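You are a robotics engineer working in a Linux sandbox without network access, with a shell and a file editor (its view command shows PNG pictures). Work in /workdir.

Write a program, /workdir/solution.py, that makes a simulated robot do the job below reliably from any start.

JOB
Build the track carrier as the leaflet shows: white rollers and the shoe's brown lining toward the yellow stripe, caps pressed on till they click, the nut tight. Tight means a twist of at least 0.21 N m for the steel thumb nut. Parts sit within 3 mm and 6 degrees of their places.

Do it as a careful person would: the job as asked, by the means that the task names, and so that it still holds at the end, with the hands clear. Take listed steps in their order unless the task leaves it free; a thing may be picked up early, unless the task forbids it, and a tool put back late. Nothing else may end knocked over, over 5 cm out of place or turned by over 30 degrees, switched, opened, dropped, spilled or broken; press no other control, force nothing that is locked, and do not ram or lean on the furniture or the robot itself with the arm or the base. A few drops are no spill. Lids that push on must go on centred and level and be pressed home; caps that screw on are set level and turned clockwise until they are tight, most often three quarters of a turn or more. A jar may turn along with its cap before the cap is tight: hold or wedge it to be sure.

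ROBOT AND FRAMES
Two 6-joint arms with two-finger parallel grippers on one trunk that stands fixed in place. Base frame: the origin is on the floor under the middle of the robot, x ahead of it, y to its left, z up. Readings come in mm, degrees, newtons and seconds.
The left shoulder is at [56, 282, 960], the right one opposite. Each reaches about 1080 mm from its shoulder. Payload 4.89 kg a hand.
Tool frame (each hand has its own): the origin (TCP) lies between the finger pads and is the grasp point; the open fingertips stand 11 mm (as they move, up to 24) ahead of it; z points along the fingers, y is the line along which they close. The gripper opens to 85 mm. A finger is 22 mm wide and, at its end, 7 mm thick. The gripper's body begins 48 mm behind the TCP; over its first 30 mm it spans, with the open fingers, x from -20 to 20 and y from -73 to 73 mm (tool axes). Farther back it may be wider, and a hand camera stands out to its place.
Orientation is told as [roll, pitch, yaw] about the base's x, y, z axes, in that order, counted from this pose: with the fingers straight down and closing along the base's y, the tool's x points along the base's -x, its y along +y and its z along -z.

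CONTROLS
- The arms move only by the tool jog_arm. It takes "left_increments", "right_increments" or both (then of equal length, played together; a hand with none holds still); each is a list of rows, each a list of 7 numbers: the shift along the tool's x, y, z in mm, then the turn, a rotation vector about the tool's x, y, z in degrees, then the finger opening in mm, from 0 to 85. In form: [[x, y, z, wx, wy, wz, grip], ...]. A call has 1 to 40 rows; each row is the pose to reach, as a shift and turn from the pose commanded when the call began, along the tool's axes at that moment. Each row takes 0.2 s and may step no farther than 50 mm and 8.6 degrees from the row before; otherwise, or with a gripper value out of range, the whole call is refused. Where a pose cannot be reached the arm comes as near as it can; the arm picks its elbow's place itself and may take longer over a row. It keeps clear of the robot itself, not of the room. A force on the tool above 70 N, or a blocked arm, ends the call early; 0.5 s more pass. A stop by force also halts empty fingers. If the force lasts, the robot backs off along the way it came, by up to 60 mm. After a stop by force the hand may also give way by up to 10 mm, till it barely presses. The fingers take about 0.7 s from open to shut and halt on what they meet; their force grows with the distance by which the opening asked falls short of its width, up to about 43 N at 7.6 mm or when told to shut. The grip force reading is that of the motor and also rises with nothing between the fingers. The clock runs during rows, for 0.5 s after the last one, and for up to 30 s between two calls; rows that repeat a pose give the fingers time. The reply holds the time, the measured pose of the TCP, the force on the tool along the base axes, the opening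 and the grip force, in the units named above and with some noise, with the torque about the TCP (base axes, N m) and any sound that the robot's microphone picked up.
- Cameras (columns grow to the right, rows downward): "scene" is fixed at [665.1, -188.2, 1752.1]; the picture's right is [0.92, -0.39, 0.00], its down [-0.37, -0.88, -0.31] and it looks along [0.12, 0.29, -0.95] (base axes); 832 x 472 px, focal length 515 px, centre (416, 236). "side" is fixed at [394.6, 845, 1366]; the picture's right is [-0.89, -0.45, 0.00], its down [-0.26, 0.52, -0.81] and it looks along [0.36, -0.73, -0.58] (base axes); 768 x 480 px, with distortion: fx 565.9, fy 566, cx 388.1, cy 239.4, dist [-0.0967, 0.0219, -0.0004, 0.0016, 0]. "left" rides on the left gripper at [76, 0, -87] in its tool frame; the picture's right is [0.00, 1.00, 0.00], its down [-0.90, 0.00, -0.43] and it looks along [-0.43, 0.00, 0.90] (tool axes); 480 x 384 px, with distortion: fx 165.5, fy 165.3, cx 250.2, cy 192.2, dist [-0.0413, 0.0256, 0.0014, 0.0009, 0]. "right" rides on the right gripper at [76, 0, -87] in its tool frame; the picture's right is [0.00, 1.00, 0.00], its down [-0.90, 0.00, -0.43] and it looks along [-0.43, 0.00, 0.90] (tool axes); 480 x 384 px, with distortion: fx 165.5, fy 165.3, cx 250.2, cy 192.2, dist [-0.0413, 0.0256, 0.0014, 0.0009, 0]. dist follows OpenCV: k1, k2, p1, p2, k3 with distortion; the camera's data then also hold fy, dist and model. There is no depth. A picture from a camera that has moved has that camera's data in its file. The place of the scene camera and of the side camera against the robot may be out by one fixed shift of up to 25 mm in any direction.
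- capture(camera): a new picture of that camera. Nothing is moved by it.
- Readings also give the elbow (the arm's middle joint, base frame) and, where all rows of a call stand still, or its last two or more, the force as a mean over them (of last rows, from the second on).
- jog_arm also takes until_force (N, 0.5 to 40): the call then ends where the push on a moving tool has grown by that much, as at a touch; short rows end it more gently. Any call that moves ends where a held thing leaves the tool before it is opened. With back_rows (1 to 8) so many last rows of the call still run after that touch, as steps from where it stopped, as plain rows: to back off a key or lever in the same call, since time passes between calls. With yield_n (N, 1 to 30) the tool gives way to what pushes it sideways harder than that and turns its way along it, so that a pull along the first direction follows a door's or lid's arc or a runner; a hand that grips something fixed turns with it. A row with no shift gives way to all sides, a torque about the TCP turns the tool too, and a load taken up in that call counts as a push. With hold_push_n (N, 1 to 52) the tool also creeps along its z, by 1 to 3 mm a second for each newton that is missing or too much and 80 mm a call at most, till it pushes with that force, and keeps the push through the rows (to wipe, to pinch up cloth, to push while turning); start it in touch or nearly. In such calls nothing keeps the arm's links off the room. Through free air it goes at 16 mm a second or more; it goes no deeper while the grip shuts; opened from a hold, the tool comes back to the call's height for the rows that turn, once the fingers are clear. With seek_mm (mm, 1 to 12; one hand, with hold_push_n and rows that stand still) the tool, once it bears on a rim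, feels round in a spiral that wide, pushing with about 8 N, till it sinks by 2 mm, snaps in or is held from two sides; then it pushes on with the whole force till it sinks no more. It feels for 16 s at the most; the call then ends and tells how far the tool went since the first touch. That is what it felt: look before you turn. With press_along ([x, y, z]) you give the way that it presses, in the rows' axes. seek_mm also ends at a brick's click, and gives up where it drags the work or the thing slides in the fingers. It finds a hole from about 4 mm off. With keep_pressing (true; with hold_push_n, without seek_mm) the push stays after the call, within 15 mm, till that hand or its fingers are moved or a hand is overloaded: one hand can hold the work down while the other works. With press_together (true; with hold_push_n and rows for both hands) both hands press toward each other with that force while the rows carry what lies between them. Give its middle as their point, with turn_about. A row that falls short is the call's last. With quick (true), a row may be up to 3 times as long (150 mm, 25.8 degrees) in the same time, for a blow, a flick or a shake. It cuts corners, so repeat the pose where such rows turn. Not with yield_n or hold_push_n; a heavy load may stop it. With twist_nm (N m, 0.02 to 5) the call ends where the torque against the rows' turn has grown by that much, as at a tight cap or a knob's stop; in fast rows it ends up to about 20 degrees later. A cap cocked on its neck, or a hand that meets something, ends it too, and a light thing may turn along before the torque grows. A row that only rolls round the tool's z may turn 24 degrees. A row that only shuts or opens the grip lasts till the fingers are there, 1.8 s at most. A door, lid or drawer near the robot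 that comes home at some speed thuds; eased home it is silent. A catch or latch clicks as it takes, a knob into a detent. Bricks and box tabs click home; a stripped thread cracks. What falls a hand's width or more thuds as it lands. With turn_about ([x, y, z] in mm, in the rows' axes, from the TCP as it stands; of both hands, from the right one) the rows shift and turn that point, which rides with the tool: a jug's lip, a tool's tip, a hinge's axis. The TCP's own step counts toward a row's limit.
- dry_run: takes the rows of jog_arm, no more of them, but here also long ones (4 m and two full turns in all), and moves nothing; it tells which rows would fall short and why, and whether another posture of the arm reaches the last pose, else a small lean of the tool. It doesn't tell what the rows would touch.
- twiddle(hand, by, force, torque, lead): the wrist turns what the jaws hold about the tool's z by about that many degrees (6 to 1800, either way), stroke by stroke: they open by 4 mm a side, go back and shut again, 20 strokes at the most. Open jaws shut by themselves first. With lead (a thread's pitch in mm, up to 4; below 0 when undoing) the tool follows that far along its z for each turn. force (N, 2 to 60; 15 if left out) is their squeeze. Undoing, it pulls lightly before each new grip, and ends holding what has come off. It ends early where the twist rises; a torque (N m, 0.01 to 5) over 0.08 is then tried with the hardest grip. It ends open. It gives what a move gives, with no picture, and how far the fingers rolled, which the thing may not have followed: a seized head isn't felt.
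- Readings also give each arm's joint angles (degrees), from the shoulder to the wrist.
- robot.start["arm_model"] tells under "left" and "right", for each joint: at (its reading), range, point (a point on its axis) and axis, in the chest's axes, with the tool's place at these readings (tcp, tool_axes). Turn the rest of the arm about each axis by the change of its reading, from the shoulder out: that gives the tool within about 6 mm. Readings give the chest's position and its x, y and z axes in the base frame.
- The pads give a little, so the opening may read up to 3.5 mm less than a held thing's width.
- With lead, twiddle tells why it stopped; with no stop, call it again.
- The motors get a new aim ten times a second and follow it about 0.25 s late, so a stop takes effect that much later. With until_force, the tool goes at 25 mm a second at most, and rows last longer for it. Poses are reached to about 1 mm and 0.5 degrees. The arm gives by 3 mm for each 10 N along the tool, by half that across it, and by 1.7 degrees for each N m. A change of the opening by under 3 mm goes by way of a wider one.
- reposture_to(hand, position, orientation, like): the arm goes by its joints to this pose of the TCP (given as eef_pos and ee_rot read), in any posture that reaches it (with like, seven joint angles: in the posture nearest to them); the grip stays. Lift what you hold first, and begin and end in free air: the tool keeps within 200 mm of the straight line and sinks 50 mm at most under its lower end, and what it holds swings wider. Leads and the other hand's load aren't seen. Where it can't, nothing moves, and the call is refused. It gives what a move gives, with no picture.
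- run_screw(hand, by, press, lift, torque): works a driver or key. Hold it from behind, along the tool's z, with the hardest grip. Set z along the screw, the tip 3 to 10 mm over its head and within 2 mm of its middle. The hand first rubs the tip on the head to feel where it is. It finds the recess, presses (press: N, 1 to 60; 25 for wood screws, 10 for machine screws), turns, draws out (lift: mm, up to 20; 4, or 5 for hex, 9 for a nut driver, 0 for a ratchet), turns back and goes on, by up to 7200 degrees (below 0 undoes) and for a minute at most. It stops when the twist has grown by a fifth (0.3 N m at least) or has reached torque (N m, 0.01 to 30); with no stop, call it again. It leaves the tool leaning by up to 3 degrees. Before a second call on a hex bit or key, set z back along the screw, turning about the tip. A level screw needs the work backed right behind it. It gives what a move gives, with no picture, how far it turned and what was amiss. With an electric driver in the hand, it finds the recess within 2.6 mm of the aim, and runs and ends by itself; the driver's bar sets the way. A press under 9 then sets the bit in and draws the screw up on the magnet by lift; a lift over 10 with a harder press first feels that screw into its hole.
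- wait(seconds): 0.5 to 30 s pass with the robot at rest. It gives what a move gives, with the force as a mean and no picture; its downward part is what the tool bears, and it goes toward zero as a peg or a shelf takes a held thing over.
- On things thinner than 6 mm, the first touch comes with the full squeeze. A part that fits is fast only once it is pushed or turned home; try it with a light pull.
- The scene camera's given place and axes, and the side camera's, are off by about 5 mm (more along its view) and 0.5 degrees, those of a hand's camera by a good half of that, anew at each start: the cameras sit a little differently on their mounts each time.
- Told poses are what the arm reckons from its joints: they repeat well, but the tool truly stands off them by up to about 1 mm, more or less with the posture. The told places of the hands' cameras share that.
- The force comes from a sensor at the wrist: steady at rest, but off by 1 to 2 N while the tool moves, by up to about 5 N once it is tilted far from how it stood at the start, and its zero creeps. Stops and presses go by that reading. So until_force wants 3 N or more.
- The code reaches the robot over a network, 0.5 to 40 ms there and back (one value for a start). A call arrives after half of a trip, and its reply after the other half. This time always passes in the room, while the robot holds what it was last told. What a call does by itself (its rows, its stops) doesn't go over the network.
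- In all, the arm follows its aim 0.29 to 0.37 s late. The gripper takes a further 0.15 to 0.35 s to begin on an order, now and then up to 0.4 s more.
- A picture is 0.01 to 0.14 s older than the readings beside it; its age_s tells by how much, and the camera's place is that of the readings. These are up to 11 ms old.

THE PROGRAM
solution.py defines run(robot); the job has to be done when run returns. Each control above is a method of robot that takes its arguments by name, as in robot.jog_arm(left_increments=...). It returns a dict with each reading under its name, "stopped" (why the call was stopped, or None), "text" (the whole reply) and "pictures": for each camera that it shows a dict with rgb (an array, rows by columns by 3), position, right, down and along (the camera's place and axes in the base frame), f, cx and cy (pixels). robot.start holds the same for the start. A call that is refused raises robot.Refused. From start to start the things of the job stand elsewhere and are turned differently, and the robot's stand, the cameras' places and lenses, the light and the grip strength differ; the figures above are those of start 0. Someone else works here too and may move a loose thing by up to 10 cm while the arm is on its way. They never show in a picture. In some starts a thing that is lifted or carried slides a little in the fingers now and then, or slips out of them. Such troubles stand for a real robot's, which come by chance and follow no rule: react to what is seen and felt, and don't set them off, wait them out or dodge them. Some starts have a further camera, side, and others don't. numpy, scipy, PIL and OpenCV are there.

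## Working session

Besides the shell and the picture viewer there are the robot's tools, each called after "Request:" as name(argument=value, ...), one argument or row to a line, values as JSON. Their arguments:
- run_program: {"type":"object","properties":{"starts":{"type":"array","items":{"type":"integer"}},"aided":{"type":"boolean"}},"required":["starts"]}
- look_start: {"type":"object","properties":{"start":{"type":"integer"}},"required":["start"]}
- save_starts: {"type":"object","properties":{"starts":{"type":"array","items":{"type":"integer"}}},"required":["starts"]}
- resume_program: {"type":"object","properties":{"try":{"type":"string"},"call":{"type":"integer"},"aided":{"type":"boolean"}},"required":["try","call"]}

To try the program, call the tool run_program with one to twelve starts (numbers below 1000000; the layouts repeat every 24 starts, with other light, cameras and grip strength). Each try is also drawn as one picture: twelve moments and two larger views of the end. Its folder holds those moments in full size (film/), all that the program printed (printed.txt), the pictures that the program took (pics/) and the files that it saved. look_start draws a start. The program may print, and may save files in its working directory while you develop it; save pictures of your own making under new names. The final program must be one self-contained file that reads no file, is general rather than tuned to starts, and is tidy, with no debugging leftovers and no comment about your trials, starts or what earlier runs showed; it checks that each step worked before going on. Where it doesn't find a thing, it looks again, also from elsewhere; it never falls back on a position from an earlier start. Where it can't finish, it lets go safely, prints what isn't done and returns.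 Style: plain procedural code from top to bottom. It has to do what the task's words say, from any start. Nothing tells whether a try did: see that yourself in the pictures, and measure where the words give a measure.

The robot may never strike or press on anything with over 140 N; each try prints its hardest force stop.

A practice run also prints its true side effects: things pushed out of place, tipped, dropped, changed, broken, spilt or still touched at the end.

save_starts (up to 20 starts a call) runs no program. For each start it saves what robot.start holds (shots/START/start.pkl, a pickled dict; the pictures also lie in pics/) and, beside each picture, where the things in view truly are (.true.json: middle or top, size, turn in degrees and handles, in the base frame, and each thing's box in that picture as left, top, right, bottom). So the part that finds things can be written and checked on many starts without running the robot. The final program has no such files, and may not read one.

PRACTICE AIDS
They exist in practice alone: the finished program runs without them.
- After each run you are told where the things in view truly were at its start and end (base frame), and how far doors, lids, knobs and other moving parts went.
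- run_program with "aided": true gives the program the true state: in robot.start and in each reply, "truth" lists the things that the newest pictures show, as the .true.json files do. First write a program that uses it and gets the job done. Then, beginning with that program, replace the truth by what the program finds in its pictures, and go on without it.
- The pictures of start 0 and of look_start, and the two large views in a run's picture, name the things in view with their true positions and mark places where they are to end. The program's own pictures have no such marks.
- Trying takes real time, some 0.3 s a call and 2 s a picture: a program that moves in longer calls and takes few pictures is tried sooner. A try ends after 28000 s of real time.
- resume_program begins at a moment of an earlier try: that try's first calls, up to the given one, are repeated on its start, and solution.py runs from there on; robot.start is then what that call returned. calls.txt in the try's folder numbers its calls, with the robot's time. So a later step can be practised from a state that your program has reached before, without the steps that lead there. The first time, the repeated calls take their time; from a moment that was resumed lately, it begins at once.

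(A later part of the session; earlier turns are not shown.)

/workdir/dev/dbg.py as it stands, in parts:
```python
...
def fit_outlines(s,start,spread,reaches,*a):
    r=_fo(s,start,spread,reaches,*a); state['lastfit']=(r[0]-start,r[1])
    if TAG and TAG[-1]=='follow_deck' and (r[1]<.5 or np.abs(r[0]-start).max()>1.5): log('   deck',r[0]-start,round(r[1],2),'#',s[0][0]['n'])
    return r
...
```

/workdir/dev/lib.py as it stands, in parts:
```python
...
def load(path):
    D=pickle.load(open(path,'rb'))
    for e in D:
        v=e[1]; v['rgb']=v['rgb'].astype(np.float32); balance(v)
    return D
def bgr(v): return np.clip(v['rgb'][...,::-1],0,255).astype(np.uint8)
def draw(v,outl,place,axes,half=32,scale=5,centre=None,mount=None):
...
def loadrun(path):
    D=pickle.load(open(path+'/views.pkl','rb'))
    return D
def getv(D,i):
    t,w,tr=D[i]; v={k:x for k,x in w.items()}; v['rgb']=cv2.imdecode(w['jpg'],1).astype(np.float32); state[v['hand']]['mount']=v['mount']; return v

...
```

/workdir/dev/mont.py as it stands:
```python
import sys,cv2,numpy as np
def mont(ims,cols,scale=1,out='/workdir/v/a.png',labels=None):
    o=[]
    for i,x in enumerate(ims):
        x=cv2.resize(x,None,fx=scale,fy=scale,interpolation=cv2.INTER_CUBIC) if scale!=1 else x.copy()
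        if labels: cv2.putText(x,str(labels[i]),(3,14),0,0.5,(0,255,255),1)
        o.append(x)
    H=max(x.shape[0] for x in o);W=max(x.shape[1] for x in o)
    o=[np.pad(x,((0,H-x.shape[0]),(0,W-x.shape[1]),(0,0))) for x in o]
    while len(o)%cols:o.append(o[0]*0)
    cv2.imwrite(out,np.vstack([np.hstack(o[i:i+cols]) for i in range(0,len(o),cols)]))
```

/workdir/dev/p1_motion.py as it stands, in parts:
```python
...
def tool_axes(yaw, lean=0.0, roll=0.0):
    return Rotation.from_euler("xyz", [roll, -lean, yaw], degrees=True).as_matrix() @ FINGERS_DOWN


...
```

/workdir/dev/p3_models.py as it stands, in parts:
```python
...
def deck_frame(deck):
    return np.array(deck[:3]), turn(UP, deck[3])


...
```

Request:
run_program(
  starts=[103,104,105,106,107,109,110,112,113,114,116,117],
  aided=true,
)

```text
start 103: the program ran to its end; ended at 865 s after 444 calls; force stops 0; side effects: none; picture: runs/018_start103/film.png
truly, at the start (base frame, mm): carrier deck middle [900.0, 162.0, 773.0], turned 60.0 degrees; grooved steel roller middle [619.0, 367.0, 748.0], turned -150.0 degrees; grooved steel roller middle [962.0, 476.0, 748.0], turned -159.0 degrees; white roller middle [614.0, 465.0, 748.0], turned -168.0 degrees; white roller middle [801.0, 455.0, 756.0], turned 109.0 degrees; green spring middle [708.0, -155.0, 760.0], turned 54.0 degrees; green spring middle [698.0, 26.0, 752.0], turned -36.0 degrees; belt shoe middle [662.0, 238.0, 747.0], turned -78.0 degrees; red axle cap middle [627.0, -42.0, 747.0], turned -76.0 degrees; red axle cap middle [742.0, 81.0, 747.0], turned 13.0 degrees; red axle cap middle [703.0, 123.0, 747.0], turned -21.0 degrees; red axle cap middle [752.0, 183.0, 747.0], turned 66.0 degrees; steel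 thumb nut middle [970.0, -105.0, 747.0], turned -18.0 degrees; kit board middle [763.0, -92.0, 744.0], turned -74.0 degrees; kit board middle [775.0, 390.0, 744.0], turned -90.0 degrees
truly, at the end (base frame, mm): carrier deck middle [900.0, 162.0, 773.0], turned 60.0 degrees; grooved steel roller middle [831.0, 109.0, 765.0], turned -147.0 degrees; grooved steel roller middle [911.0, 249.0, 765.0], turned 174.0 degrees; white roller middle [969.0, 215.0, 765.0], turned -147.0 degrees; white roller middle [890.0, 76.0, 765.0], turned 83.0 degrees; green spring middle [918.0, 193.0, 766.0], turned 117.0 degrees; green spring middle [883.0, 131.0, 766.0], turned 7.0 degrees; belt shoe middle [902.0, 161.0, 785.0], turned 60.0 degrees; red axle cap middle [831.0, 110.0, 781.0], turned -57.0 degrees; red axle cap middle [970.0, 215.0, 781.0], turned 25.0 degrees; red axle cap middle [890.0, 76.0, 781.0], turned 120.0 degrees; red axle cap middle [910.0, 248.0, 781.0], turned 69.0 degrees; steel thumb nut middle [900.0, 162.0, 799.0], turned -25.0 degrees; kit board middle [775.0, 390.0, 744.0], turned -90.0 degrees; blue sensor carton middle [695.0, -740.0, 749.0], turned -6.0 degrees; yellow bracket carton middle [800.0, -740.0, 749.0], turned 7.0 degrees
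done 12

start 104: the program ran to its end; ended at 703 s after 360 calls; force stops 0; side effects: none; picture: runs/018_start104/film.png
truly, at the start (base frame, mm): carrier deck middle [914.0, 165.0, 773.0], turned 18.0 degrees; grooved steel roller middle [821.0, 443.0, 756.0], turned 51.0 degrees; grooved steel roller middle [729.0, 204.0, 748.0], turned 132.0 degrees; white roller middle [698.0, 334.0, 748.0], turned 125.0 degrees; white roller middle [708.0, 474.0, 748.0], turned 167.0 degrees; green spring middle [960.0, 17.0, 752.0], turned 21.0 degrees; green spring middle [686.0, -58.0, 752.0], turned 62.0 degrees; belt shoe middle [725.0, 111.0, 747.0], turned -163.0 degrees; red axle cap middle [776.0, -171.0, 747.0], turned 79.0 degrees; red axle cap middle [731.0, 265.0, 747.0], turned 110.0 degrees; red axle cap middle [903.0, -19.0, 755.0], turned 45.0 degrees; red axle cap middle [669.0, -148.0, 747.0], turned 114.0 degrees; steel thumb nut middle [858.0, -216.0, 747.0], turned 49.0 degrees; kit board middle [846.0, 418.0, 744.0], turned -105.0 degrees; kit board middle [830.0, -43.0, 744.0], turned -90.0 degrees
truly, at the end (base frame, mm): carrier deck middle [916.0, 168.0, 773.0], turned 17.0 degrees; grooved steel roller middle [983.0, 224.0, 765.0], turned 34.0 degrees; grooved steel roller middle [830.0, 177.0, 765.0], turned 141.0 degrees; white roller middle [850.0, 112.0, 765.0], turned 120.0 degrees; white roller middle [1003.0, 159.0, 765.0], turned 178.0 degrees; green spring middle [882.0, 157.0, 766.0], turned 29.0 degrees; green spring middle [951.0, 178.0, 766.0], turned 82.0 degrees; belt shoe middle [917.0, 166.0, 785.0], turned 17.0 degrees; red axle cap middle [850.0, 112.0, 781.0], turned 132.0 degrees; red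 axle cap middle [1003.0, 159.0, 781.0], turned 104.0 degrees; red axle cap middle [830.0, 177.0, 781.0], turned 55.0 degrees; red axle cap middle [982.0, 224.0, 781.0], turned 142.0 degrees; steel thumb nut middle [916.0, 168.0, 799.0], turned 58.0 degrees; blue sensor carton middle [745.0, -690.0, 749.0], turned -6.0 degrees; kit board middle [846.0, 418.0, 744.0], turned -105.0 degrees; yellow bracket carton middle [850.0, -690.0, 749.0], turned 7.0 degrees
truly, parts that move: brown mailer left inner wall turns from 90 (shut) to 0 (open) degrees: 0 at the start, 0 to 0 on the way, 0 at the end
done 12

start 105: the program ran to its end; ended at 724 s after 347 calls; force stops 0; side effects: none; picture: runs/018_start105/film.png
truly, at the start (base frame, mm): carrier deck middle [839.0, 112.0, 773.0], turned 99.0 degrees; grooved steel roller middle [707.0, 139.0, 748.0], turned -110.0 degrees; grooved steel roller middle [789.0, 323.0, 756.0], turned 90.0 degrees; white roller middle [902.0, 355.0, 748.0], turned 18.0 degrees; white roller middle [652.0, 209.0, 748.0], turned -164.0 degrees; green spring middle [921.0, -69.0, 752.0], turned -21.0 degrees; green spring middle [619.0, -242.0, 752.0], turned -6.0 degrees; belt shoe middle [646.0, -33.0, 747.0], turned -113.0 degrees; red axle cap middle [914.0, -28.0, 747.0], turned -12.0 degrees; red axle cap middle [698.0, -162.0, 755.0], turned -147.0 degrees; red axle cap middle [717.0, 7.0, 747.0], turned -77.0 degrees; red axle cap middle [689.0, 50.0, 747.0], turned 31.0 degrees; steel thumb nut middle [644.0, -291.0, 747.0], turned 81.0 degrees; kit board middle [775.0, -160.0, 744.0], turned -90.0 degrees; kit board middle [739.0, 341.0, 744.0], turned -102.0 degrees
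truly, at the end (base frame, mm): carrier deck middle [839.0, 110.0, 773.0], turned 99.0 degrees; grooved steel roller middle [818.0, 25.0, 765.0], turned -140.0 degrees; grooved steel roller middle [793.0, 183.0, 765.0], turned 67.0 degrees; white roller middle [860.0, 194.0, 765.0], turned 50.0 degrees; white roller middle [886.0, 36.0, 765.0], turned -137.0 degrees; green spring middle [834.0, 145.0, 766.0], turned -56.0 degrees; green spring middle [845.0, 74.0, 766.0], turned -40.0 degrees; belt shoe middle [841.0, 111.0, 785.0], turned 99.0 degrees; red axle cap middle [886.0, 36.0, 781.0], turned 16.0 degrees; red axle cap middle [818.0, 26.0, 781.0], turned -131.0 degrees; red axle cap middle [860.0, 194.0, 781.0], turned -60.0 degrees; red axle cap middle [793.0, 183.0, 781.0], turned 79.0 degrees; steel thumb nut middle [839.0, 110.0, 799.0], turned 88.0 degrees; kit board middle [739.0, 341.0, 744.0], turned -102.0 degrees; blue sensor carton middle [695.0, -790.0, 749.0], turned -6.0 degrees; yellow bracket carton middle [800.0, -790.0, 749.0], turned 7.0 degrees
done 12

start 106: the program ran to its end; ended at 793 s after 396 calls; force stops 0; side effects: none; picture: runs/018_start106/film.png
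truly, at the start (base frame, mm): carrier deck middle [780.0, 133.0, 773.0], turned -90.0 degrees; grooved steel roller middle [771.0, 403.0, 756.0], turned -176.0 degrees; grooved steel roller middle [878.0, 399.0, 748.0], turned -105.0 degrees; white roller middle [617.0, 348.0, 748.0], turned 147.0 degrees; white roller middle [820.0, 486.0, 748.0], turned -160.0 degrees; green spring middle [867.0, 49.0, 752.0], turned 138.0 degrees; green spring middle [791.0, -292.0, 752.0], turned -99.0 degrees; belt shoe middle [683.0, 132.0, 747.0], turned 98.0 degrees; red axle cap middle [663.0, 22.0, 747.0], turned 57.0 degrees; red axle cap middle [654.0, -202.0, 747.0], turned -60.0 degrees; red axle cap middle [978.0, -148.0, 747.0], turned 171.0 degrees; red axle cap middle [745.0, -132.0, 747.0], turned -83.0 degrees; steel thumb nut middle [838.0, -284.0, 747.0], turned -46.0 degrees; kit board middle [775.0, 340.0, 744.0], turned -90.0 degrees
truly, at the end (base frame, mm): carrier deck middle [780.0, 134.0, 773.0], turned -90.0 degrees; grooved steel roller middle [814.0, 54.0, 765.0], turned 158.0 degrees; grooved steel roller middle [814.0, 214.0, 765.0], turned -107.0 degrees; white roller middle [746.0, 214.0, 765.0], turned 147.0 degrees; white roller middle [745.0, 54.0, 765.0], turned 179.0 degrees; green spring middle [780.0, 98.0, 766.0], turned 105.0 degrees; green spring middle [780.0, 169.0, 766.0], turned -107.0 degrees; belt shoe middle [778.0, 134.0, 785.0], turned -90.0 degrees; red axle cap middle [745.0, 54.0, 781.0], turned 61.0 degrees; red axle cap middle [746.0, 214.0, 781.0], turned -28.0 degrees; red axle cap middle [814.0, 214.0, 781.0], turned 33.0 degrees; red axle cap middle [813.0, 54.0, 781.0], turned -69.0 degrees; steel thumb nut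 middle [780.0, 134.0, 799.0], turned -31.0 degrees; kit board middle [775.0, 340.0, 744.0], turned -90.0 degrees; blue sensor carton middle [695.0, -790.0, 749.0], turned -6.0 degrees; yellow bracket carton middle [800.0, -790.0, 749.0], turned 7.0 degrees
done 12

start 107: the program ran to its end; ended at 864 s after 407 calls; force stops 0; side effects: none; picture: runs/018_start107/film.png
truly, at the start (base frame, mm): carrier deck middle [772.0, 126.0, 773.0], turned -97.0 degrees; grooved steel roller middle [900.0, 177.0, 748.0], turned 15.0 degrees; grooved steel roller middle [619.0, 410.0, 748.0], turned 165.0 degrees; white roller middle [642.0, 329.0, 748.0], turned -124.0 degrees; white roller middle [850.0, 476.0, 756.0], turned -145.0 degrees; green spring middle [641.0, 23.0, 752.0], turned 177.0 degrees; green spring middle [592.0, -65.0, 752.0], turned 82.0 degrees; belt shoe middle [636.0, 210.0, 747.0], turned -153.0 degrees; red axle cap middle [671.0, 68.0, 747.0], turned -59.0 degrees; red axle cap middle [821.0, -296.0, 747.0], turned -160.0 degrees; red axle cap middle [606.0, 64.0, 747.0], turned 125.0 degrees; red axle cap middle [905.0, 13.0, 747.0], turned 19.0 degrees; steel thumb nut middle [902.0, -90.0, 747.0], turned -66.0 degrees; kit board middle [790.0, 437.0, 744.0], turned -70.0 degrees; kit board middle [775.0, -110.0, 744.0], turned -90.0 degrees
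truly, at the end (base frame, mm): carrier deck middle [772.0, 125.0, 773.0], turned -97.0 degrees; grooved steel roller middle [797.0, 42.0, 765.0], turned 17.0 degrees; grooved steel roller middle [815.0, 201.0, 765.0], turned 169.0 degrees; white roller middle [748.0, 208.0, 765.0], turned -123.0 degrees; white roller middle [730.0, 50.0, 765.0], turned -166.0 degrees; green spring middle [777.0, 161.0, 766.0], turned 137.0 degrees; green spring middle [769.0, 89.0, 766.0], turned 50.0 degrees; belt shoe middle [770.0, 125.0, 785.0], turned -97.0 degrees; red axle cap middle [748.0, 208.0, 781.0], turned -46.0 degrees; red axle cap middle [815.0, 200.0, 781.0], turned -117.0 degrees; red axle cap middle [797.0, 42.0, 781.0], turned 151.0 degrees; red axle cap middle [729.0, 49.0, 781.0], turned 60.0 degrees; steel thumb nut middle [772.0, 125.0, 799.0], turned -81.0 degrees; kit board middle [790.0, 437.0, 744.0], turned -70.0 degrees; blue sensor carton middle [695.0, -740.0, 749.0], turned -6.0 degrees; yellow bracket carton middle [800.0, -740.0, 749.0], turned 7.0 degrees
done 12

start 109: the program ran to its end; ended at 676 s after 342 calls; force stops 0; side effects: none; picture: runs/018_start109/film.png
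truly, at the start (base frame, mm): carrier deck middle [744.0, 49.0, 773.0], turned 91.0 degrees; grooved steel roller middle [703.0, 227.0, 748.0], turned -156.0 degrees; grooved steel roller middle [612.0, 356.0, 748.0], turned 113.0 degrees; white roller middle [910.0, 168.0, 748.0], turned 113.0 degrees; white roller middle [865.0, 399.0, 756.0], turned 119.0 degrees; green spring middle [864.0, 109.0, 752.0], turned -77.0 degrees; green spring middle [851.0, -150.0, 760.0], turned 40.0 degrees; belt shoe middle [625.0, 170.0, 747.0], turned -98.0 degrees; red axle cap middle [628.0, -183.0, 747.0], turned 122.0 degrees; red axle cap middle [900.0, -214.0, 747.0], turned 108.0 degrees; red axle cap middle [602.0, -62.0, 747.0], turned 177.0 degrees; red axle cap middle [813.0, -188.0, 755.0], turned 25.0 degrees; steel thumb nut middle [786.0, -107.0, 755.0], turned -76.0 degrees; kit board middle [775.0, -160.0, 744.0], turned -90.0 degrees
truly, at the end (base frame, mm): carrier deck middle [745.0, 48.0, 773.0], turned 91.0 degrees; grooved steel roller middle [713.0, -33.0, 765.0], turned -140.0 degrees; grooved steel roller middle [710.0, 127.0, 765.0], turned 104.0 degrees; white roller middle [781.0, -32.0, 765.0], turned 112.0 degrees; white roller middle [778.0, 129.0, 765.0], turned 100.0 degrees; green spring middle [746.0, 12.0, 766.0], turned -121.0 degrees; green spring middle [744.0, 84.0, 766.0], turned -9.0 degrees; belt shoe middle [747.0, 48.0, 785.0], turned 91.0 degrees; red axle cap middle [781.0, -31.0, 781.0], turned 136.0 degrees; red axle cap middle [709.0, 127.0, 781.0], turned 152.0 degrees; red axle cap middle [777.0, 129.0, 781.0], turned -165.0 degrees; red axle cap middle [713.0, -33.0, 781.0], turned 44.0 degrees; steel thumb nut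 middle [745.0, 48.0, 799.0], turned -100.0 degrees; kit board middle [818.0, 351.0, 744.0], turned -89.0 degrees; blue sensor carton middle [695.0, -790.0, 749.0], turned -6.0 degrees; yellow bracket carton middle [800.0, -790.0, 749.0], turned 7.0 degrees
done 12

start 110: the program ran to its end; ended at 662 s after 329 calls; force stops 0; side effects: none; picture: runs/018_start110/film.png
truly, at the start (base frame, mm): carrier deck middle [772.0, 158.0, 773.0], turned -98.0 degrees; grooved steel roller middle [911.0, 427.0, 748.0], turned 87.0 degrees; grooved steel roller middle [630.0, 275.0, 748.0], turned -112.0 degrees; white roller middle [912.0, 331.0, 748.0], turned -134.0 degrees; white roller middle [735.0, 319.0, 748.0], turned 36.0 degrees; green spring middle [647.0, -147.0, 752.0], turned 42.0 degrees; green spring middle [660.0, -30.0, 752.0], turned 130.0 degrees; belt shoe middle [922.0, 144.0, 747.0], turned 101.0 degrees; red axle cap middle [606.0, -3.0, 747.0], turned 52.0 degrees; red axle cap middle [650.0, 155.0, 747.0], turned 134.0 degrees; red axle cap middle [900.0, 11.0, 747.0], turned -11.0 degrees; red axle cap middle [750.0, -202.0, 747.0], turned -113.0 degrees; steel thumb nut middle [828.0, -201.0, 747.0], turned 158.0 degrees; kit board middle [775.0, -60.0, 744.0], turned -90.0 degrees; kit board middle [775.0, 440.0, 744.0], turned -90.0 degrees
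truly, at the end (base frame, mm): carrier deck middle [772.0, 159.0, 773.0], turned -98.0 degrees; grooved steel roller middle [817.0, 233.0, 765.0], turned 97.0 degrees; grooved steel roller middle [794.0, 75.0, 765.0], turned -115.0 degrees; white roller middle [727.0, 84.0, 765.0], turned -130.0 degrees; white roller middle [750.0, 243.0, 765.0], turned 54.0 degrees; green spring middle [767.0, 123.0, 766.0], turned 15.0 degrees; green spring middle [777.0, 194.0, 766.0], turned 102.0 degrees; belt shoe middle [770.0, 159.0, 785.0], turned -98.0 degrees; red axle cap middle [794.0, 75.0, 781.0], turned 61.0 degrees; red axle cap middle [727.0, 84.0, 781.0], turned 116.0 degrees; red axle cap middle [817.0, 233.0, 781.0], turned 27.0 degrees; red axle cap middle [750.0, 243.0, 781.0], turned -46.0 degrees; steel thumb nut middle [772.0, 159.0, 799.0], turned 155.0 degrees; kit board middle [775.0, 440.0, 744.0], turned -90.0 degrees; blue sensor carton middle [695.0, -690.0, 749.0], turned -6.0 degrees; yellow bracket carton middle [800.0, -690.0, 749.0], turned 7.0 degrees
done 12

start 112: the program ran to its end; ended at 956 s after 534 calls; force stops 0; side effects: none; picture: runs/018_start112/film.png
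truly, at the start (base frame, mm): carrier deck middle [847.0, 73.0, 773.0], turned 115.0 degrees; grooved steel roller middle [676.0, 182.0, 748.0], turned -94.0 degrees; grooved steel roller middle [659.0, 262.0, 748.0], turned -164.0 degrees; white roller middle [700.0, 98.0, 748.0], turned 175.0 degrees; white roller middle [823.0, 476.0, 748.0], turned -139.0 degrees; green spring middle [985.0, -144.0, 752.0], turned 26.0 degrees; green spring middle [840.0, -135.0, 760.0], turned -100.0 degrees; belt shoe middle [645.0, -26.0, 747.0], turned -175.0 degrees; red axle cap middle [619.0, 43.0, 747.0], turned 119.0 degrees; red axle cap middle [610.0, -122.0, 747.0], turned 161.0 degrees; red axle cap middle [940.0, -182.0, 747.0], turned -126.0 degrees; red axle cap middle [810.0, -86.0, 755.0], turned 87.0 degrees; steel thumb nut middle [657.0, -189.0, 747.0], turned -106.0 degrees; kit board middle [775.0, 340.0, 744.0], turned -90.0 degrees; kit board middle [775.0, -160.0, 744.0], turned -90.0 degrees
truly, at the end (base frame, mm): carrier deck middle [847.0, 72.0, 773.0], turned 115.0 degrees; grooved steel roller middle [851.0, -15.0, 765.0], turned -89.0 degrees; grooved steel roller middle [783.0, 130.0, 765.0], turned -162.0 degrees; white roller middle [844.0, 159.0, 765.0], turned -166.0 degrees; white roller middle [912.0, 14.0, 765.0], turned -160.0 degrees; green spring middle [863.0, 39.0, 766.0], turned 35.0 degrees; green spring middle [832.0, 104.0, 766.0], turned -133.0 degrees; belt shoe middle [849.0, 73.0, 785.0], turned 115.0 degrees; red axle cap middle [912.0, 14.0, 781.0], turned 112.0 degrees; red axle cap middle [844.0, 159.0, 781.0], turned -175.0 degrees; red axle cap middle [782.0, 130.0, 781.0], turned -74.0 degrees; red axle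 cap middle [851.0, -15.0, 781.0], turned 92.0 degrees; steel thumb nut middle [847.0, 72.0, 799.0], turned 135.0 degrees; kit board middle [775.0, 340.0, 744.0], turned -90.0 degrees; blue sensor carton middle [695.0, -790.0, 749.0], turned -6.0 degrees; yellow bracket carton middle [800.0, -790.0, 749.0], turned 7.0 degrees
done 12

start 113: the program ran to its end; ended at 661 s after 330 calls; force stops 0; side effects: none; picture: runs/018_start113/film.png
truly, at the start (base frame, mm): carrier deck middle [811.0, 163.0, 773.0], turned 94.0 degrees; grooved steel roller middle [670.0, 363.0, 756.0], turned 163.0 degrees; grooved steel roller middle [680.0, 263.0, 748.0], turned 124.0 degrees; white roller middle [878.0, 431.0, 748.0], turned 153.0 degrees; white roller middle [654.0, 185.0, 748.0], turned 88.0 degrees; green spring middle [666.0, -175.0, 752.0], turned 91.0 degrees; green spring middle [758.0, -184.0, 752.0], turned 32.0 degrees; belt shoe middle [628.0, 58.0, 747.0], turned -103.0 degrees; red axle cap middle [634.0, -39.0, 747.0], turned -56.0 degrees; red axle cap middle [744.0, -78.0, 755.0], turned -176.0 degrees; red axle cap middle [616.0, -96.0, 747.0], turned 143.0 degrees; red axle cap middle [818.0, -12.0, 755.0], turned -149.0 degrees; steel thumb nut middle [916.0, -115.0, 747.0], turned 23.0 degrees; kit board middle [775.0, -60.0, 744.0], turned -90.0 degrees; kit board middle [716.0, 382.0, 744.0], turned -96.0 degrees
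truly, at the end (base frame, mm): carrier deck middle [811.0, 163.0, 773.0], turned 94.0 degrees; grooved steel roller middle [771.0, 240.0, 765.0], turned 152.0 degrees; grooved steel roller middle [784.0, 81.0, 765.0], turned 159.0 degrees; white roller middle [851.0, 86.0, 765.0], turned 129.0 degrees; white roller middle [839.0, 245.0, 765.0], turned 95.0 degrees; green spring middle [814.0, 127.0, 766.0], turned 79.0 degrees; green spring middle [808.0, 199.0, 766.0], turned 10.0 degrees; belt shoe middle [813.0, 163.0, 785.0], turned 94.0 degrees; red axle cap middle [851.0, 86.0, 781.0], turned -54.0 degrees; red axle cap middle [771.0, 240.0, 781.0], turned -153.0 degrees; red axle cap middle [839.0, 245.0, 781.0], turned 172.0 degrees; red axle cap middle [783.0, 81.0, 781.0], turned -144.0 degrees; steel thumb nut middle [811.0, 163.0, 799.0], turned 18.0 degrees; kit board middle [716.0, 382.0, 744.0], turned -96.0 degrees; blue sensor carton middle [695.0, -690.0, 749.0], turned -6.0 degrees; yellow bracket carton middle [800.0, -690.0, 749.0], turned 7.0 degrees
done 12

start 114: the program ran to its end; ended at 743 s after 388 calls; force stops 0; side effects: none; picture: runs/018_start114/film.png
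truly, at the start (base frame, mm): carrier deck middle [786.0, 131.0, 773.0], turned -92.0 degrees; grooved steel roller middle [633.0, 286.0, 748.0], turned 37.0 degrees; grooved steel roller middle [898.0, 221.0, 748.0], turned 112.0 degrees; white roller middle [900.0, 143.0, 748.0], turned -59.0 degrees; white roller middle [642.0, 419.0, 748.0], turned -90.0 degrees; green spring middle [875.0, -221.0, 760.0], turned -171.0 degrees; green spring middle [619.0, -1.0, 752.0], turned -169.0 degrees; belt shoe middle [626.0, 94.0, 747.0], turned -91.0 degrees; red axle cap middle [677.0, 96.0, 747.0], turned -84.0 degrees; red axle cap middle [928.0, 22.0, 747.0], turned -140.0 degrees; red axle cap middle [857.0, -127.0, 755.0], turned -151.0 degrees; red axle cap middle [771.0, -296.0, 747.0], turned -87.0 degrees; steel thumb nut middle [667.0, 194.0, 747.0], turned 68.0 degrees; kit board middle [775.0, 390.0, 744.0], turned -90.0 degrees; kit board middle [843.0, -154.0, 744.0], turned -71.0 degrees
truly, at the end (base frame, mm): carrier deck middle [783.0, 118.0, 773.0], turned -92.0 degrees; grooved steel roller middle [814.0, 37.0, 765.0], turned 34.0 degrees; grooved steel roller middle [819.0, 197.0, 765.0], turned 141.0 degrees; white roller middle [752.0, 199.0, 765.0], turned -43.0 degrees; white roller middle [746.0, 39.0, 765.0], turned -97.0 degrees; green spring middle [784.0, 153.0, 766.0], turned -76.0 degrees; green spring middle [782.0, 82.0, 766.0], turned 165.0 degrees; belt shoe middle [781.0, 118.0, 785.0], turned -92.0 degrees; red axle cap middle [746.0, 39.0, 781.0], turned -86.0 degrees; red axle cap middle [751.0, 199.0, 781.0], turned -106.0 degrees; red axle cap middle [819.0, 197.0, 781.0], turned -132.0 degrees; red axle cap middle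 [814.0, 37.0, 781.0], turned -56.0 degrees; steel thumb nut middle [783.0, 118.0, 799.0], turned 29.0 degrees; kit board middle [775.0, 390.0, 744.0], turned -90.0 degrees; blue sensor carton middle [695.0, -740.0, 749.0], turned -6.0 degrees; yellow bracket carton middle [800.0, -740.0, 749.0], turned 7.0 degrees
done 12

start 116: the program ran to its end; ended at 708 s after 364 calls; force stops 0; side effects: none; picture: runs/018_start116/film.png
truly, at the start (base frame, mm): carrier deck middle [875.0, 146.0, 773.0], turned -120.0 degrees; grooved steel roller middle [679.0, 348.0, 748.0], turned 45.0 degrees; grooved steel roller middle [638.0, 533.0, 748.0], turned 51.0 degrees; white roller middle [647.0, 281.0, 748.0], turned 25.0 degrees; white roller middle [855.0, 449.0, 756.0], turned 149.0 degrees; green spring middle [754.0, -152.0, 752.0], turned 18.0 degrees; green spring middle [853.0, -198.0, 760.0], turned 93.0 degrees; belt shoe middle [667.0, 168.0, 747.0], turned -126.0 degrees; red axle cap middle [576.0, 12.0, 747.0], turned -79.0 degrees; red axle cap middle [738.0, -214.0, 747.0], turned -65.0 degrees; red axle cap middle [618.0, -102.0, 747.0], turned 11.0 degrees; red axle cap middle [734.0, -22.0, 747.0], turned 85.0 degrees; steel thumb nut middle [646.0, 57.0, 747.0], turned 79.0 degrees; kit board middle [889.0, -124.0, 744.0], turned -94.0 degrees
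truly, at the end (base frame, mm): carrier deck middle [876.0, 146.0, 773.0], turned -120.0 degrees; grooved steel roller middle [865.0, 60.0, 765.0], turned 48.0 degrees; grooved steel roller middle [946.0, 198.0, 765.0], turned 45.0 degrees; white roller middle [887.0, 232.0, 765.0], turned 33.0 degrees; white roller middle [806.0, 94.0, 765.0], turned 111.0 degrees; green spring middle [894.0, 176.0, 766.0], turned 78.0 degrees; green spring middle [858.0, 116.0, 766.0], turned 172.0 degrees; belt shoe middle [875.0, 147.0, 785.0], turned -120.0 degrees; red axle cap middle [887.0, 232.0, 781.0], turned -105.0 degrees; red axle cap middle [945.0, 198.0, 781.0], turned 0.0 degrees; red axle cap middle [865.0, 60.0, 781.0], turned 37.0 degrees; red axle cap middle [806.0, 94.0, 781.0], turned 95.0 degrees; steel thumb nut middle [876.0, 146.0, 799.0], turned 21.0 degrees; blue sensor carton middle [695.0, -740.0, 749.0], turned -6.0 degrees; kit board middle [856.0, 377.0, 744.0], turned -86.0 degrees; yellow bracket carton middle [800.0, -740.0, 749.0], turned 7.0 degrees
done 12

start 117: the program ran to its end; ended at 641 s after 313 calls; force stops 0; side effects: none; picture: runs/018_start117/film.png
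truly, at the start (base frame, mm): carrier deck middle [910.0, 218.0, 773.0], turned -67.0 degrees; grooved steel roller middle [623.0, 462.0, 748.0], turned 178.0 degrees; grooved steel roller middle [977.0, 410.0, 748.0], turned 150.0 degrees; white roller middle [737.0, 274.0, 748.0], turned 179.0 degrees; white roller middle [762.0, 519.0, 756.0], turned -169.0 degrees; green spring middle [603.0, -25.0, 752.0], turned 83.0 degrees; green spring middle [774.0, -183.0, 752.0], turned 72.0 degrees; belt shoe middle [682.0, 279.0, 747.0], turned -88.0 degrees; red axle cap middle [897.0, 37.0, 747.0], turned -27.0 degrees; red axle cap middle [599.0, 318.0, 747.0], turned -74.0 degrees; red axle cap middle [721.0, 132.0, 747.0], turned 28.0 degrees; red axle cap middle [641.0, 17.0, 747.0], turned 32.0 degrees; steel thumb nut middle [646.0, 74.0, 747.0], turned 33.0 degrees; kit board middle [752.0, 452.0, 744.0], turned -90.0 degrees; kit board middle [775.0, -60.0, 744.0], turned -90.0 degrees
truly, at the end (base frame, mm): carrier deck middle [910.0, 217.0, 773.0], turned -67.0 degrees; grooved steel roller middle [972.0, 157.0, 765.0], turned 175.0 degrees; grooved steel roller middle [911.0, 305.0, 765.0], turned 156.0 degrees; white roller middle [848.0, 278.0, 765.0], turned -169.0 degrees; white roller middle [910.0, 131.0, 765.0], turned 161.0 degrees; green spring middle [924.0, 185.0, 766.0], turned 68.0 degrees; green spring middle [896.0, 250.0, 766.0], turned 42.0 degrees; belt shoe middle [908.0, 216.0, 785.0], turned -67.0 degrees; red axle cap middle [972.0, 157.0, 781.0], turned 10.0 degrees; red axle cap middle [909.0, 131.0, 781.0], turned -89.0 degrees; red axle cap middle [848.0, 278.0, 781.0], turned 29.0 degrees; red axle cap middle [911.0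, 304.0, 781.0], turned 57.0 degrees; steel thumb nut middle [910.0, 217.0, 799.0], turned 9.0 degrees; kit board middle [752.0, 452.0, 744.0], turned -90.0 degrees; blue sensor carton middle [695.0, -690.0, 749.0], turned -6.0 degrees; yellow bracket carton middle [800.0, -690.0, 749.0], turned 7.0 degrees
done 12
```

```bash
cd /workdir/dev; python sm.py 018
```

```text
== 018_start103 865 END done 12 pics 136 real 1285 cpu 45
   66 None DECK MOVED 4.5 [900.1 161.5 754.2 60.5] # 20
   208 cap(-80,34) LINE UP FAILED 0.0
   211 cap(-80,34) NOT ON PIN inf 0.01 # 49 (740.0, 180)
   214 cap(-80,34) NOT ON PIN inf 0.02 # 50 (740.0, 180)
   217 cap(-80,34) NOT ON PIN inf 0.03 # 51 (740.0, 180)
   219 cap(-80,34) NOT ON PIN inf 0.01 # 52 (740.0, 180)
   253 cap(-80,34) SURVEY True 
   274 cap(-80,34) PICK FAILED [(0.0, '', 0), (28.1, '', 0), (28.1, -0.1, 0)] [ 0.3 -0. ] 0.84 # 68
   343 cap(-80,-34) MOVE l [-104.9 -56. ] -> -17 32 [735. 157.5 740. ] c 22
   354 cap(-80,-34) PICK FAILED [(27.5, 0.0, 0), (28.1, 4.7, 1), (28.1, 0.2, 0)] [ 0. -1.5] 0.37 # 83
   364 cap(-80,-34) MOVE l [-104.8 -56. ] -> -17 32 [735. 157.5 740. ] c 22
   374 cap(-80,-34) PICK FAILED [(27.2, -0.1, 0), (27.5, 5.3, 1), (27.2, -1.1, 0)] [-0. -1.4] 0.39 # 86
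   384 cap(-80,-34) MOVE l [-116.9 -56. ] -> -17 32 [735. 157.5 740. ] c 21
   417 cap(-80,-34) MOVE l [138.3 32. ] -> 39 -56 [740. 245. 740.] c 32
   529 spring(-35,0) BEARS [-0.5 -0.6 32.8]
   ...
== 018_start104 703 END done 12 pics 109 real 1170 cpu 31
   188 white(80,-34) SURVEY True 
   243 cap(-80,34) BEARS [-0.5 -0.8 6.2]
   373 spring(-35,0) BEARS [ 0.2 -0.1 36.1]
   465 nut(0,0) MOVE r [-1.1 0. ] -> 14 0 [680. -52.5 740. ] c 4
== 018_start105 724 END done 12 pics 101 real 1201 cpu 31
   181 white(80,-34) PICK FAILED [(0.0, '', 0), (43.5, '', 0), (43.5, 0.3, 0)] [ 0. -0.] 0.9 # 42
   433 spring(35,0) BEARS [-0.2 0.4 34.8]
   489 nut(0,0) MOVE l [-60.2 8. ] -> -39 8 [ 627.5 -115. 740. ] c 4
== 018_start106 793 END done 12 pics 110 real 1239 cpu 38
   203 cap(-80,34) MOVE r [ 2.3 32. ] -> 10 -56 [ 625. -117.5 740. ] c 24
   234 cap(-80,34) MOVE r [-2.8 32. ] -> -8 -56 [625. -52.5 740. ] c 19
   284 cap(-80,34) PICK FAILED [(0.0, '', 0), (28.0, '', 0), (28.0, -0.6, 0)] [-0. -0.5] 0.83 # 54
   420 spring(-35,0) MOVE r [-6.6 0. ] -> 10 0 [ 622.5 -115. 740. ] c 4
   556 nut(0,0) MOVE r [-6. 0.] -> 11 0 [ 630. -110. 740.] c 5
== 018_start107 864 END done 12 pics 122 real 1350 cpu 36
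   199 cap(-80,34) MOVE r [-6.8 0. ] -> 9 0 [ 630. -127.5 740. ] c 5
   367 spring(-35,0) BEARS [ 0.9 0.1 35.8]
   454 nut(0,0) MOVE r [6.8 8. ] -> 11 8 [ 630. -110. 740.] c 5
   496 nut(0,0) PICK FAILED [(0.0, '', 0), (38.8, '', 0), (38.8, 0.3, 0)] [-0. -0.3] 0.83 # 96
   503 nut(0,0) REJECTED nut [ 630.5 -111.1 747. ] 1.1 # 97
   512 nut(0,0) REJECTED nut [980. 732.5 748. ] 0.79 # 100
   546 nut(0,0) SURVEY True 
   851 nut(0,0) TWIST 0.31 False gf 22.0 z,yaw [822.6 -70.3] [822.5 -94. ]
== 018_start109 676 END done 12 pics 98 real 1123 cpu 29
   240 cap(80,34) MOVE r [-1.2 0. ] -> 23 0 [622.5 45. 740. ] c 6
   418 spring(35,0) BEARS [-1. 0.7 35. ]
   669 nut(0,0) DECK MOVED None [745.1 47.9 754.2 91.3] # 96
== 018_start110 662 END done 12 pics 97 real 1107 cpu 29
   424 nut(0,0) MOVE r [0.4 0. ] -> 12 0 [632.5 -90. 740. ] c 4
== 018_start112 956 END done 12 pics 167 real 1410 cpu 48
   82 grooved(-80,34) ! ['move'] stopped in row 3 (left hand): the held thing left the tool; the commanded pose is now the measured one
   82 grooved(-80,34) LINE UP FAILED 0.0
   85 grooved(-80,34) NOT ON PIN inf 0.05 # 25 (740.0, 0)
   88 grooved(-80,34) NOT ON PIN inf 0.06 # 26 (740.0, 0)
   91 grooved(-80,34) NOT ON PIN inf 0.04 # 27 (740.0, 0)
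   93 grooved(-80,34) NOT ON PIN inf 0.03 # 28 (740.0, 0)
   126 grooved(-80,34) SURVEY True 
   208 white(-80,-34) ! ['move'] stopped in row 14 (left hand): the held thing left the tool; the commanded pose is now the measured one
   208 white(-80,-34) LINE UP FAILED 0.0
   210 white(-80,-34) NOT ON PIN inf 0.07 # 58 (754.0, 0)
   213 white(-80,-34) NOT ON PIN inf 0.07 # 59 (754.0, 0)
   216 white(-80,-34) NOT ON PIN inf 0.11 # 60 (754.0, 0)
   218 white(-80,-34) NOT ON PIN inf 0.05 # 61 (754.0, 0)
   251 white(-80,-34) SURVEY True 
   351 cap(80,34) MOVE r [-23.3 8. ] -> 22 8 [682.5 67.5 740. ] c 7
   478 spring(-35,0) MOVE r [ 2.7 16. ] -> 23 16 [685. 80. 740.] c 8
   568 spring(35,0) BEARS [-0.6 0.3 35.1]
   ...
== 018_start113 661 END done 12 pics 98 real 1123 cpu 29
   365 spring(35,0) BEARS [ 0.6 -0.3 35.5]
   421 nut(0,0) MOVE r [5.2 8. ] -> 11 8 [ 630. -110. 740.] c 6
   472 nut(0,0) DECK MOVED None [810.4 162. 754.2 94.4] # 95
== 018_start114 743 END done 12 pics 119 real 1197 cpu 33
   85 grooved(-80,34) ! ['move'] stopped in row 3 (left hand): the held thing left the tool; the commanded pose is now the measured one
   85 grooved(-80,34) LINE UP FAILED 0.0
   87 grooved(-80,34) NOT ON PIN inf 0.05 # 25 (740.0, 0)
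   90 grooved(-80,34) NOT ON PIN inf 0.04 # 26 (740.0, 0)
   93 grooved(-80,34) NOT ON PIN inf 0.04 # 27 (740.0, 0)
   95 grooved(-80,34) NOT ON PIN inf 0.05 # 28 (740.0, 0)
   129 grooved(-80,34) SURVEY True 
   242 white(80,-34) slide False [ 0.5 0.3 14.4] F [-1.3 0.1 3.5] op 6.6
   244 white(80,-34) LINE UP FAILED 7.4
   246 white(80,-34) DECK MOVED 5.7 [781.6 128.3 754.2 -91.6] # 64
   246 white(80,-34) NOT ON PIN inf 0.17 # 64 (757.0, 0)
   248 white(80,-34) NOT ON PIN inf 0.17 # 65 (757.0, 0)
   251 white(80,-34) DECK MOVED 7.2 [781.4 118.9 754.2 -91.6] # 66
   412 spring(-35,0) MOVE r [-1.5 0. ] -> 10 0 [ 625. -117.5 740. ] c 5
== 018_start116 708 END done 12 pics 115 real 1164 cpu 30
   447 nut(0,0) ! ['move'] stopped in row 10 (left hand): the held thing left the tool; the commanded pose is now the measured one heard: thud
   447 nut(0,0) LINE UP FAILED 0.0
   449 nut(0,0) NOT ON PIN inf 0.1 # 92 (740.0, 0)
   452 nut(0,0) NOT ON PIN inf 0.17 # 93 (740.0, 0)
   455 nut(0,0) NOT ON PIN inf 0.1 # 94 (740.0, 0)
   457 nut(0,0) NOT ON PIN inf 0.09 # 95 (740.0, 0)
   491 nut(0,0) SURVEY True 
== 018_start117 641 END done 12 pics 94 real 1086 cpu 26
   96 grooved(-80,34) BEARS [ 0.5 -1.5 16.3]
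   352 spring(-35,0) BEARS [-1. 0.3 34.3]
```

```bash
cd /workdir/dev; python sm.py 018 103,112,114 60 | awk '($1>529 && /spring|nut|shoe/) || /==/'; awk '$1>=225 && $1<=262' ../runs/018_start114/log.txt | cut -c1-170;  awk '$1>=336 && $1<=420' ../runs/018_start103/log.txt | cut -c1-170; cat > q.py <<'E'
from lib import *
C=pickle.load(open('/workdir/runs/018_start114/calls.pkl','rb'))
for c in C:
    if 237<c['t']<252: print(round(c['t'],1),c['tag'][-2:],c['meas'],c['op'],c['F'],c['r'] and c['r'][:70])
ims=[]
for r,i in ((114,63),(114,64),(114,65),(114,66),(109,96),(113,95),(103,81),(103,83)):
    D=loadrun(f'/workdir/runs/018_start{r}'); v=getv(D,i); im=bgr(v).copy()
    if r!=103:
        dk,m=fit_outlines([(v,deck_outlines,deck_frame)],v['deck'],[5,5,0,3],(5,3,1.5)); print(r,i,dk,m,[(t['centre'],t['tilt']) for t in D[i][2] if 'deck' in t['name']])
        im=draw(v,deck_outlines,*deck_frame(dk),half=(150,120),scale=1)
    else: im=im[40:281,100:401]
    ims.append(im)
mont(ims,4)
E
python q.py
```

```text
== 018_start103 865 END done 12 pics 136 real 1285 cpu 45
   612 nut(0,0) REJECTED nut [1075. 600. 748.] 0.8 # 123
   625 nut(0,0) MOVE r [ 5.1 16. ] -> 21 16 [695. 50. 740.] c 7
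== 018_start112 956 END done 12 pics 167 real 1410 cpu 48
   568 spring(35,0) BEARS [-0.6 0.3 35.1]
   624 nut(0,0) LINE UP FAILED 0.0
   628 nut(0,0) NOT ON PIN inf 0.18 # 138 (740.0, 180)
   630 nut(0,0) NOT ON PIN inf 0.14 # 139 (740.0, 180)
   634 nut(0,0) NOT ON PIN inf 0.16 # 140 (740.0, 180)
   636 nut(0,0) NOT ON PIN inf 0.19 # 141 (740.0, 180)
   668 nut(0,0) SURVEY True 
   678 nut(0,0) MOVE r [ -3. -56.] -> 11 32 [ 630. -110. 740.] c 22
   716 nut(0,0) MOVE r [ 9.7 -56. ] -> 16 32 [630. -42.5 740. ] c 7
== 018_start114 743 END done 12 pics 119 real 1197 cpu 33
  225   seen white roller [641.4 419.1 748. ] tilt 0 m 0.64 sup 1 # 59 l ('T', array([-0.6,  0.1,  0. ]), 0) 
  225   plan mount l [-4.8  0. ] -> -24 0  off [ 0.   0.  17.5] h 8.0 cost 0
  238    hand 0.0 op 31.6 # 63 (array([-0.1, -0.2,  0.2]), 0)
  242    slide False [ 0.5  0.3 14.4] F [-1.3  0.1  3.5] op 6.6
  244   LINE UP FAILED 7.4
  246    deck [-3.9 -3.1  0.   0.5] 0.56 # 64
  246    DECK MOVED 5.7 [781.6 128.3 754.2 -91.6] # 64
  246    NOT ON PIN inf 0.17 # 64 (757.0, 0)
  248    deck [ 0.1 -2.3  0.   0. ] 0.62 # 65
  248    NOT ON PIN inf 0.17 # 65 (757.0, 0)
  251    deck [-0.3 -7.1  0.  -0. ] 0.77 # 66
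  251    DECK MOVED 7.2 [781.4 118.9 754.2 -91.6] # 66
  251    onpin -0.2 0.17 # 66 (757.0, 0)
  251 STEP cap (-80.0, 34.0)
  336    onpin -1.4 0.08 # 80 (774.0, 0)
  336 STEP cap (-80.0, -34.0)
  343   seen cap [764.5  94.4 747. ] tilt 180 m 0.63 sup 1 # 81 l ('T', array([ 0.5, -0.6,  0. ]), 180) [0.0, 0.44]
  343   plan MOVE l [-104.9  -56. ] -> -17 32 [735.  157.5 740. ] off [-5.5  0.  22.7] h 11.4 cost 22
  354   PICK FAILED [(27.5, 0.0, 0), (28.1, 4.7, 1), (28.1, 0.2, 0)] [ 0.  -1.5] 0.37 # 83
  364   seen cap [764.7  94.6 747. ] tilt 180 m 0.62 sup 1 # 84 l ('T', array([ 0.7, -0.4,  0. ]), 180) [0.0, 0.4]
  364   plan MOVE l [-104.8  -56. ] -> -17 32 [735.  157.5 740. ] off [-5.5  0.  22.7] h 11.4 cost 22
  374   PICK FAILED [(27.2, -0.1, 0), (27.5, 5.3, 1), (27.2, -1.1, 0)] [-0.  -1.4] 0.39 # 86
  384   seen cap [764.4  94.4 747. ] tilt 180 m 0.58 sup 1 # 87 l ('T', array([ 0.4, -0.6,  0. ]), 180) [0.0, 0.45]
  384   plan MOVE l [-116.9  -56. ] -> -17 32 [735.  157.5 740. ] off [-5.5  0.  22.7] h 11.4 cost 21
  417   seen cap [733.  157.2 748.3] tilt 90 m 0.63 sup 1 # 90 l ('T', array([-0. , -0.8,  0.3]), 90) [0.0, 0.19]
  417   plan MOVE l [138.3  32. ] -> 39 -56 [740. 245. 740.] off [ 1.   0.  22.6] h 12.1 cost 32
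237.8 ['view_of', 'glide'] [824.8 112.9 850.1 -24.2   0.2   0.1] 31.6 [-0.3  0.4  0. ] None
239.7 ['slide_on', 'glide'] [749.6  52.7 815.  -24.2  -0.   -0.1] 31.6 [-0.1 -0.2  0.1] None
242.4 ['put_on', 'slide_on'] [750.   52.4 797.3 -24.2  -0.1  -0.2] 6.6 [-1.2  0.6  3.5] stopped in row 11 (left hand): the force on the tool changed by as muc
243.6 ['put_on', 'glide'] [749.5  52.1 847.7 -24.1  -0.2  -0.5] 7.4 [ 0.1  1.4 -8.8] None
245.6 ['view_of', 'glide'] [738.6  81.3 850.5 -24.2   0.3   0.5] 85.0 [-0.1  0.   0.2] None
247.9 ['view_of', 'glide'] [734.2  63.2 850.2  15.8   0.3   0.3] 85.0 [-0.3 -0.1  0.1] None
251.2 ['view_of', 'glide'] [745.9  85.3 850.4 -64.2   0.1   0.2] 85.0 [-0.1 -0.4  0. ] None
114 63 [785.49 131.36 754.2  -92.1 ] 0.7733493850905371 [([786.0, 131.0, 773.0], 0)]
114 64 [781.6  128.25 754.2  -91.61] 0.5577762354535926 [([782.0, 119.0, 773.0], 0)]
114 65 [781.73 127.33 754.2  -91.57] 0.6216995944681227 [([782.0, 119.0, 773.0], 0)]
114 66 [781.4  118.9  754.2  -91.61] 0.7696283475197108 [([782.0, 119.0, 773.0], 0)]
109 96 [745.21  48.01 754.2   90.84] 0.31472419194173656 [([745.0, 48.0, 773.0], 0)]
113 95 [810.68 162.1  754.2   94.45] 0.3216662225256265 [([811.0, 163.0, 773.0], 0)]
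```

View /workdir/v/a.png

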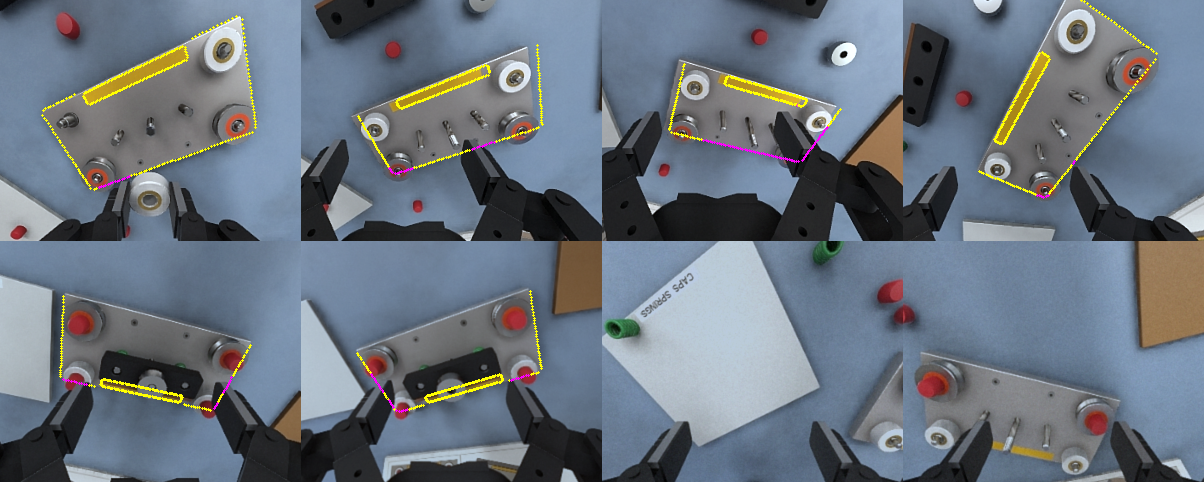

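```bash
cd /workdir/dev; cat > q.py <<'E'
from lib import *
r='/workdir/runs/018_start103'
C=pickle.load(open(r+'/calls.pkl','rb')); D=loadrun(r)
for c in C:
    if 343<c['t']<398 and 'reach_down' in c['tag']: print(round(c['t'],1),c['tag'][-1:],c['meas'],c['op'],c['F'],c['T'],c['r'] and c['r'][:20])
c=[c for c in C if 343<c['t']<356 and c['r']][0]; A=tool_axes(*c['meas'][3:])
T={tuple(t['centre']):t for i in (81,82,83) for t in D[i][2]}
for t in T.values():
    top=np.array(t['centre']); top[2]=t['foot_top_z'][1]
    if np.linalg.norm(top-c['meas'][:3])<170: print(t['name'],t['centre'],t['size'],t['tilt'],'top in tool',(top-c['meas'][:3])@A)
E
python q.py
```

```text
350.4 ['glide'] [ 760.5   78.8  790.3 -105.   -56.1    0.1] 27.5 [ 0.2 -0.9 -4.8] [ 0.47 -0.21  0.05] None
352.5 ['reach_down'] [ 761.4   79.5  769.  -105.2  -56.1   -0.1] 28.1 [-0.4  0.  -3.4] [ 0.47 -0.2  -0.01] stopped in row 6 (le
353.8 ['glide'] [ 760.    79.6  850.2 -105.   -56.     0.1] 28.1 [ 0.2 -0.8 -5.2] [ 0.53 -0.22  0.01] None
370.9 ['glide'] [ 760.3   79.2  790.2 -104.9  -56.3    0.2] 27.2 [-0.3 -0.9 -5.1] [ 0.52 -0.27 -0.02] None
373.1 ['reach_down'] [ 760.9   79.5  769.6 -105.   -56.2    0.1] 27.5 [-0.8 -0.5 -3.1] [ 0.47 -0.23 -0.03] stopped in row 6 (le
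374.4 ['glide'] [ 760.6   79.8  848.9 -104.9  -56.1    0.2] 27.2 [ 0.   0.  -4.9] [ 0.45 -0.22  0.  ] None
392.0 ['glide'] [ 757.1   80.4  789.8 -117.2  -56.    -0.1] 27.5 [-0.9 -0.3 -4.3] [ 0.34 -0.4  -0.06] None
393.9 ['reach_down'] [ 757.4   80.5  767.1 -117.2  -56.1   -0.1] 28.1 [-1.8  0.7  3.2] [ 0.48 -0.31 -0.05] None
carrier deck [900.0, 162.0, 773.0] [215.0, 110.0, 65.0] 0 top in tool [ 94.55 112.25  75.97]
grooved steel roller [831.0, 110.0, 765.0] [40.0, 40.0, 16.0] 0 top in tool [29.91 59.23 37.24]
white roller [890.0, 76.0, 765.0] [32.0, 32.0, 16.0] 0 top in tool [ 20.24 125.06  22.73]
green spring [698.0, 26.0, 752.0] [16.0, 16.0, 24.0] 0 top in tool [-42.22 -47.25 -53.78]
red axle cap [831.0, 110.0, 781.0] [17.0, 17.0, 14.0] 0 top in tool [42.36 59.22 28.88]
red axle cap [742.0, 81.0, 747.0] [17.0, 17.0, 14.0] 0 top in tool [-14.48 -19.11   5.38]
red axle cap [764.0, 95.0, 747.0] [17.0, 17.0, 14.0] 180 top in tool [-3.73 -1.52 21.35]
```

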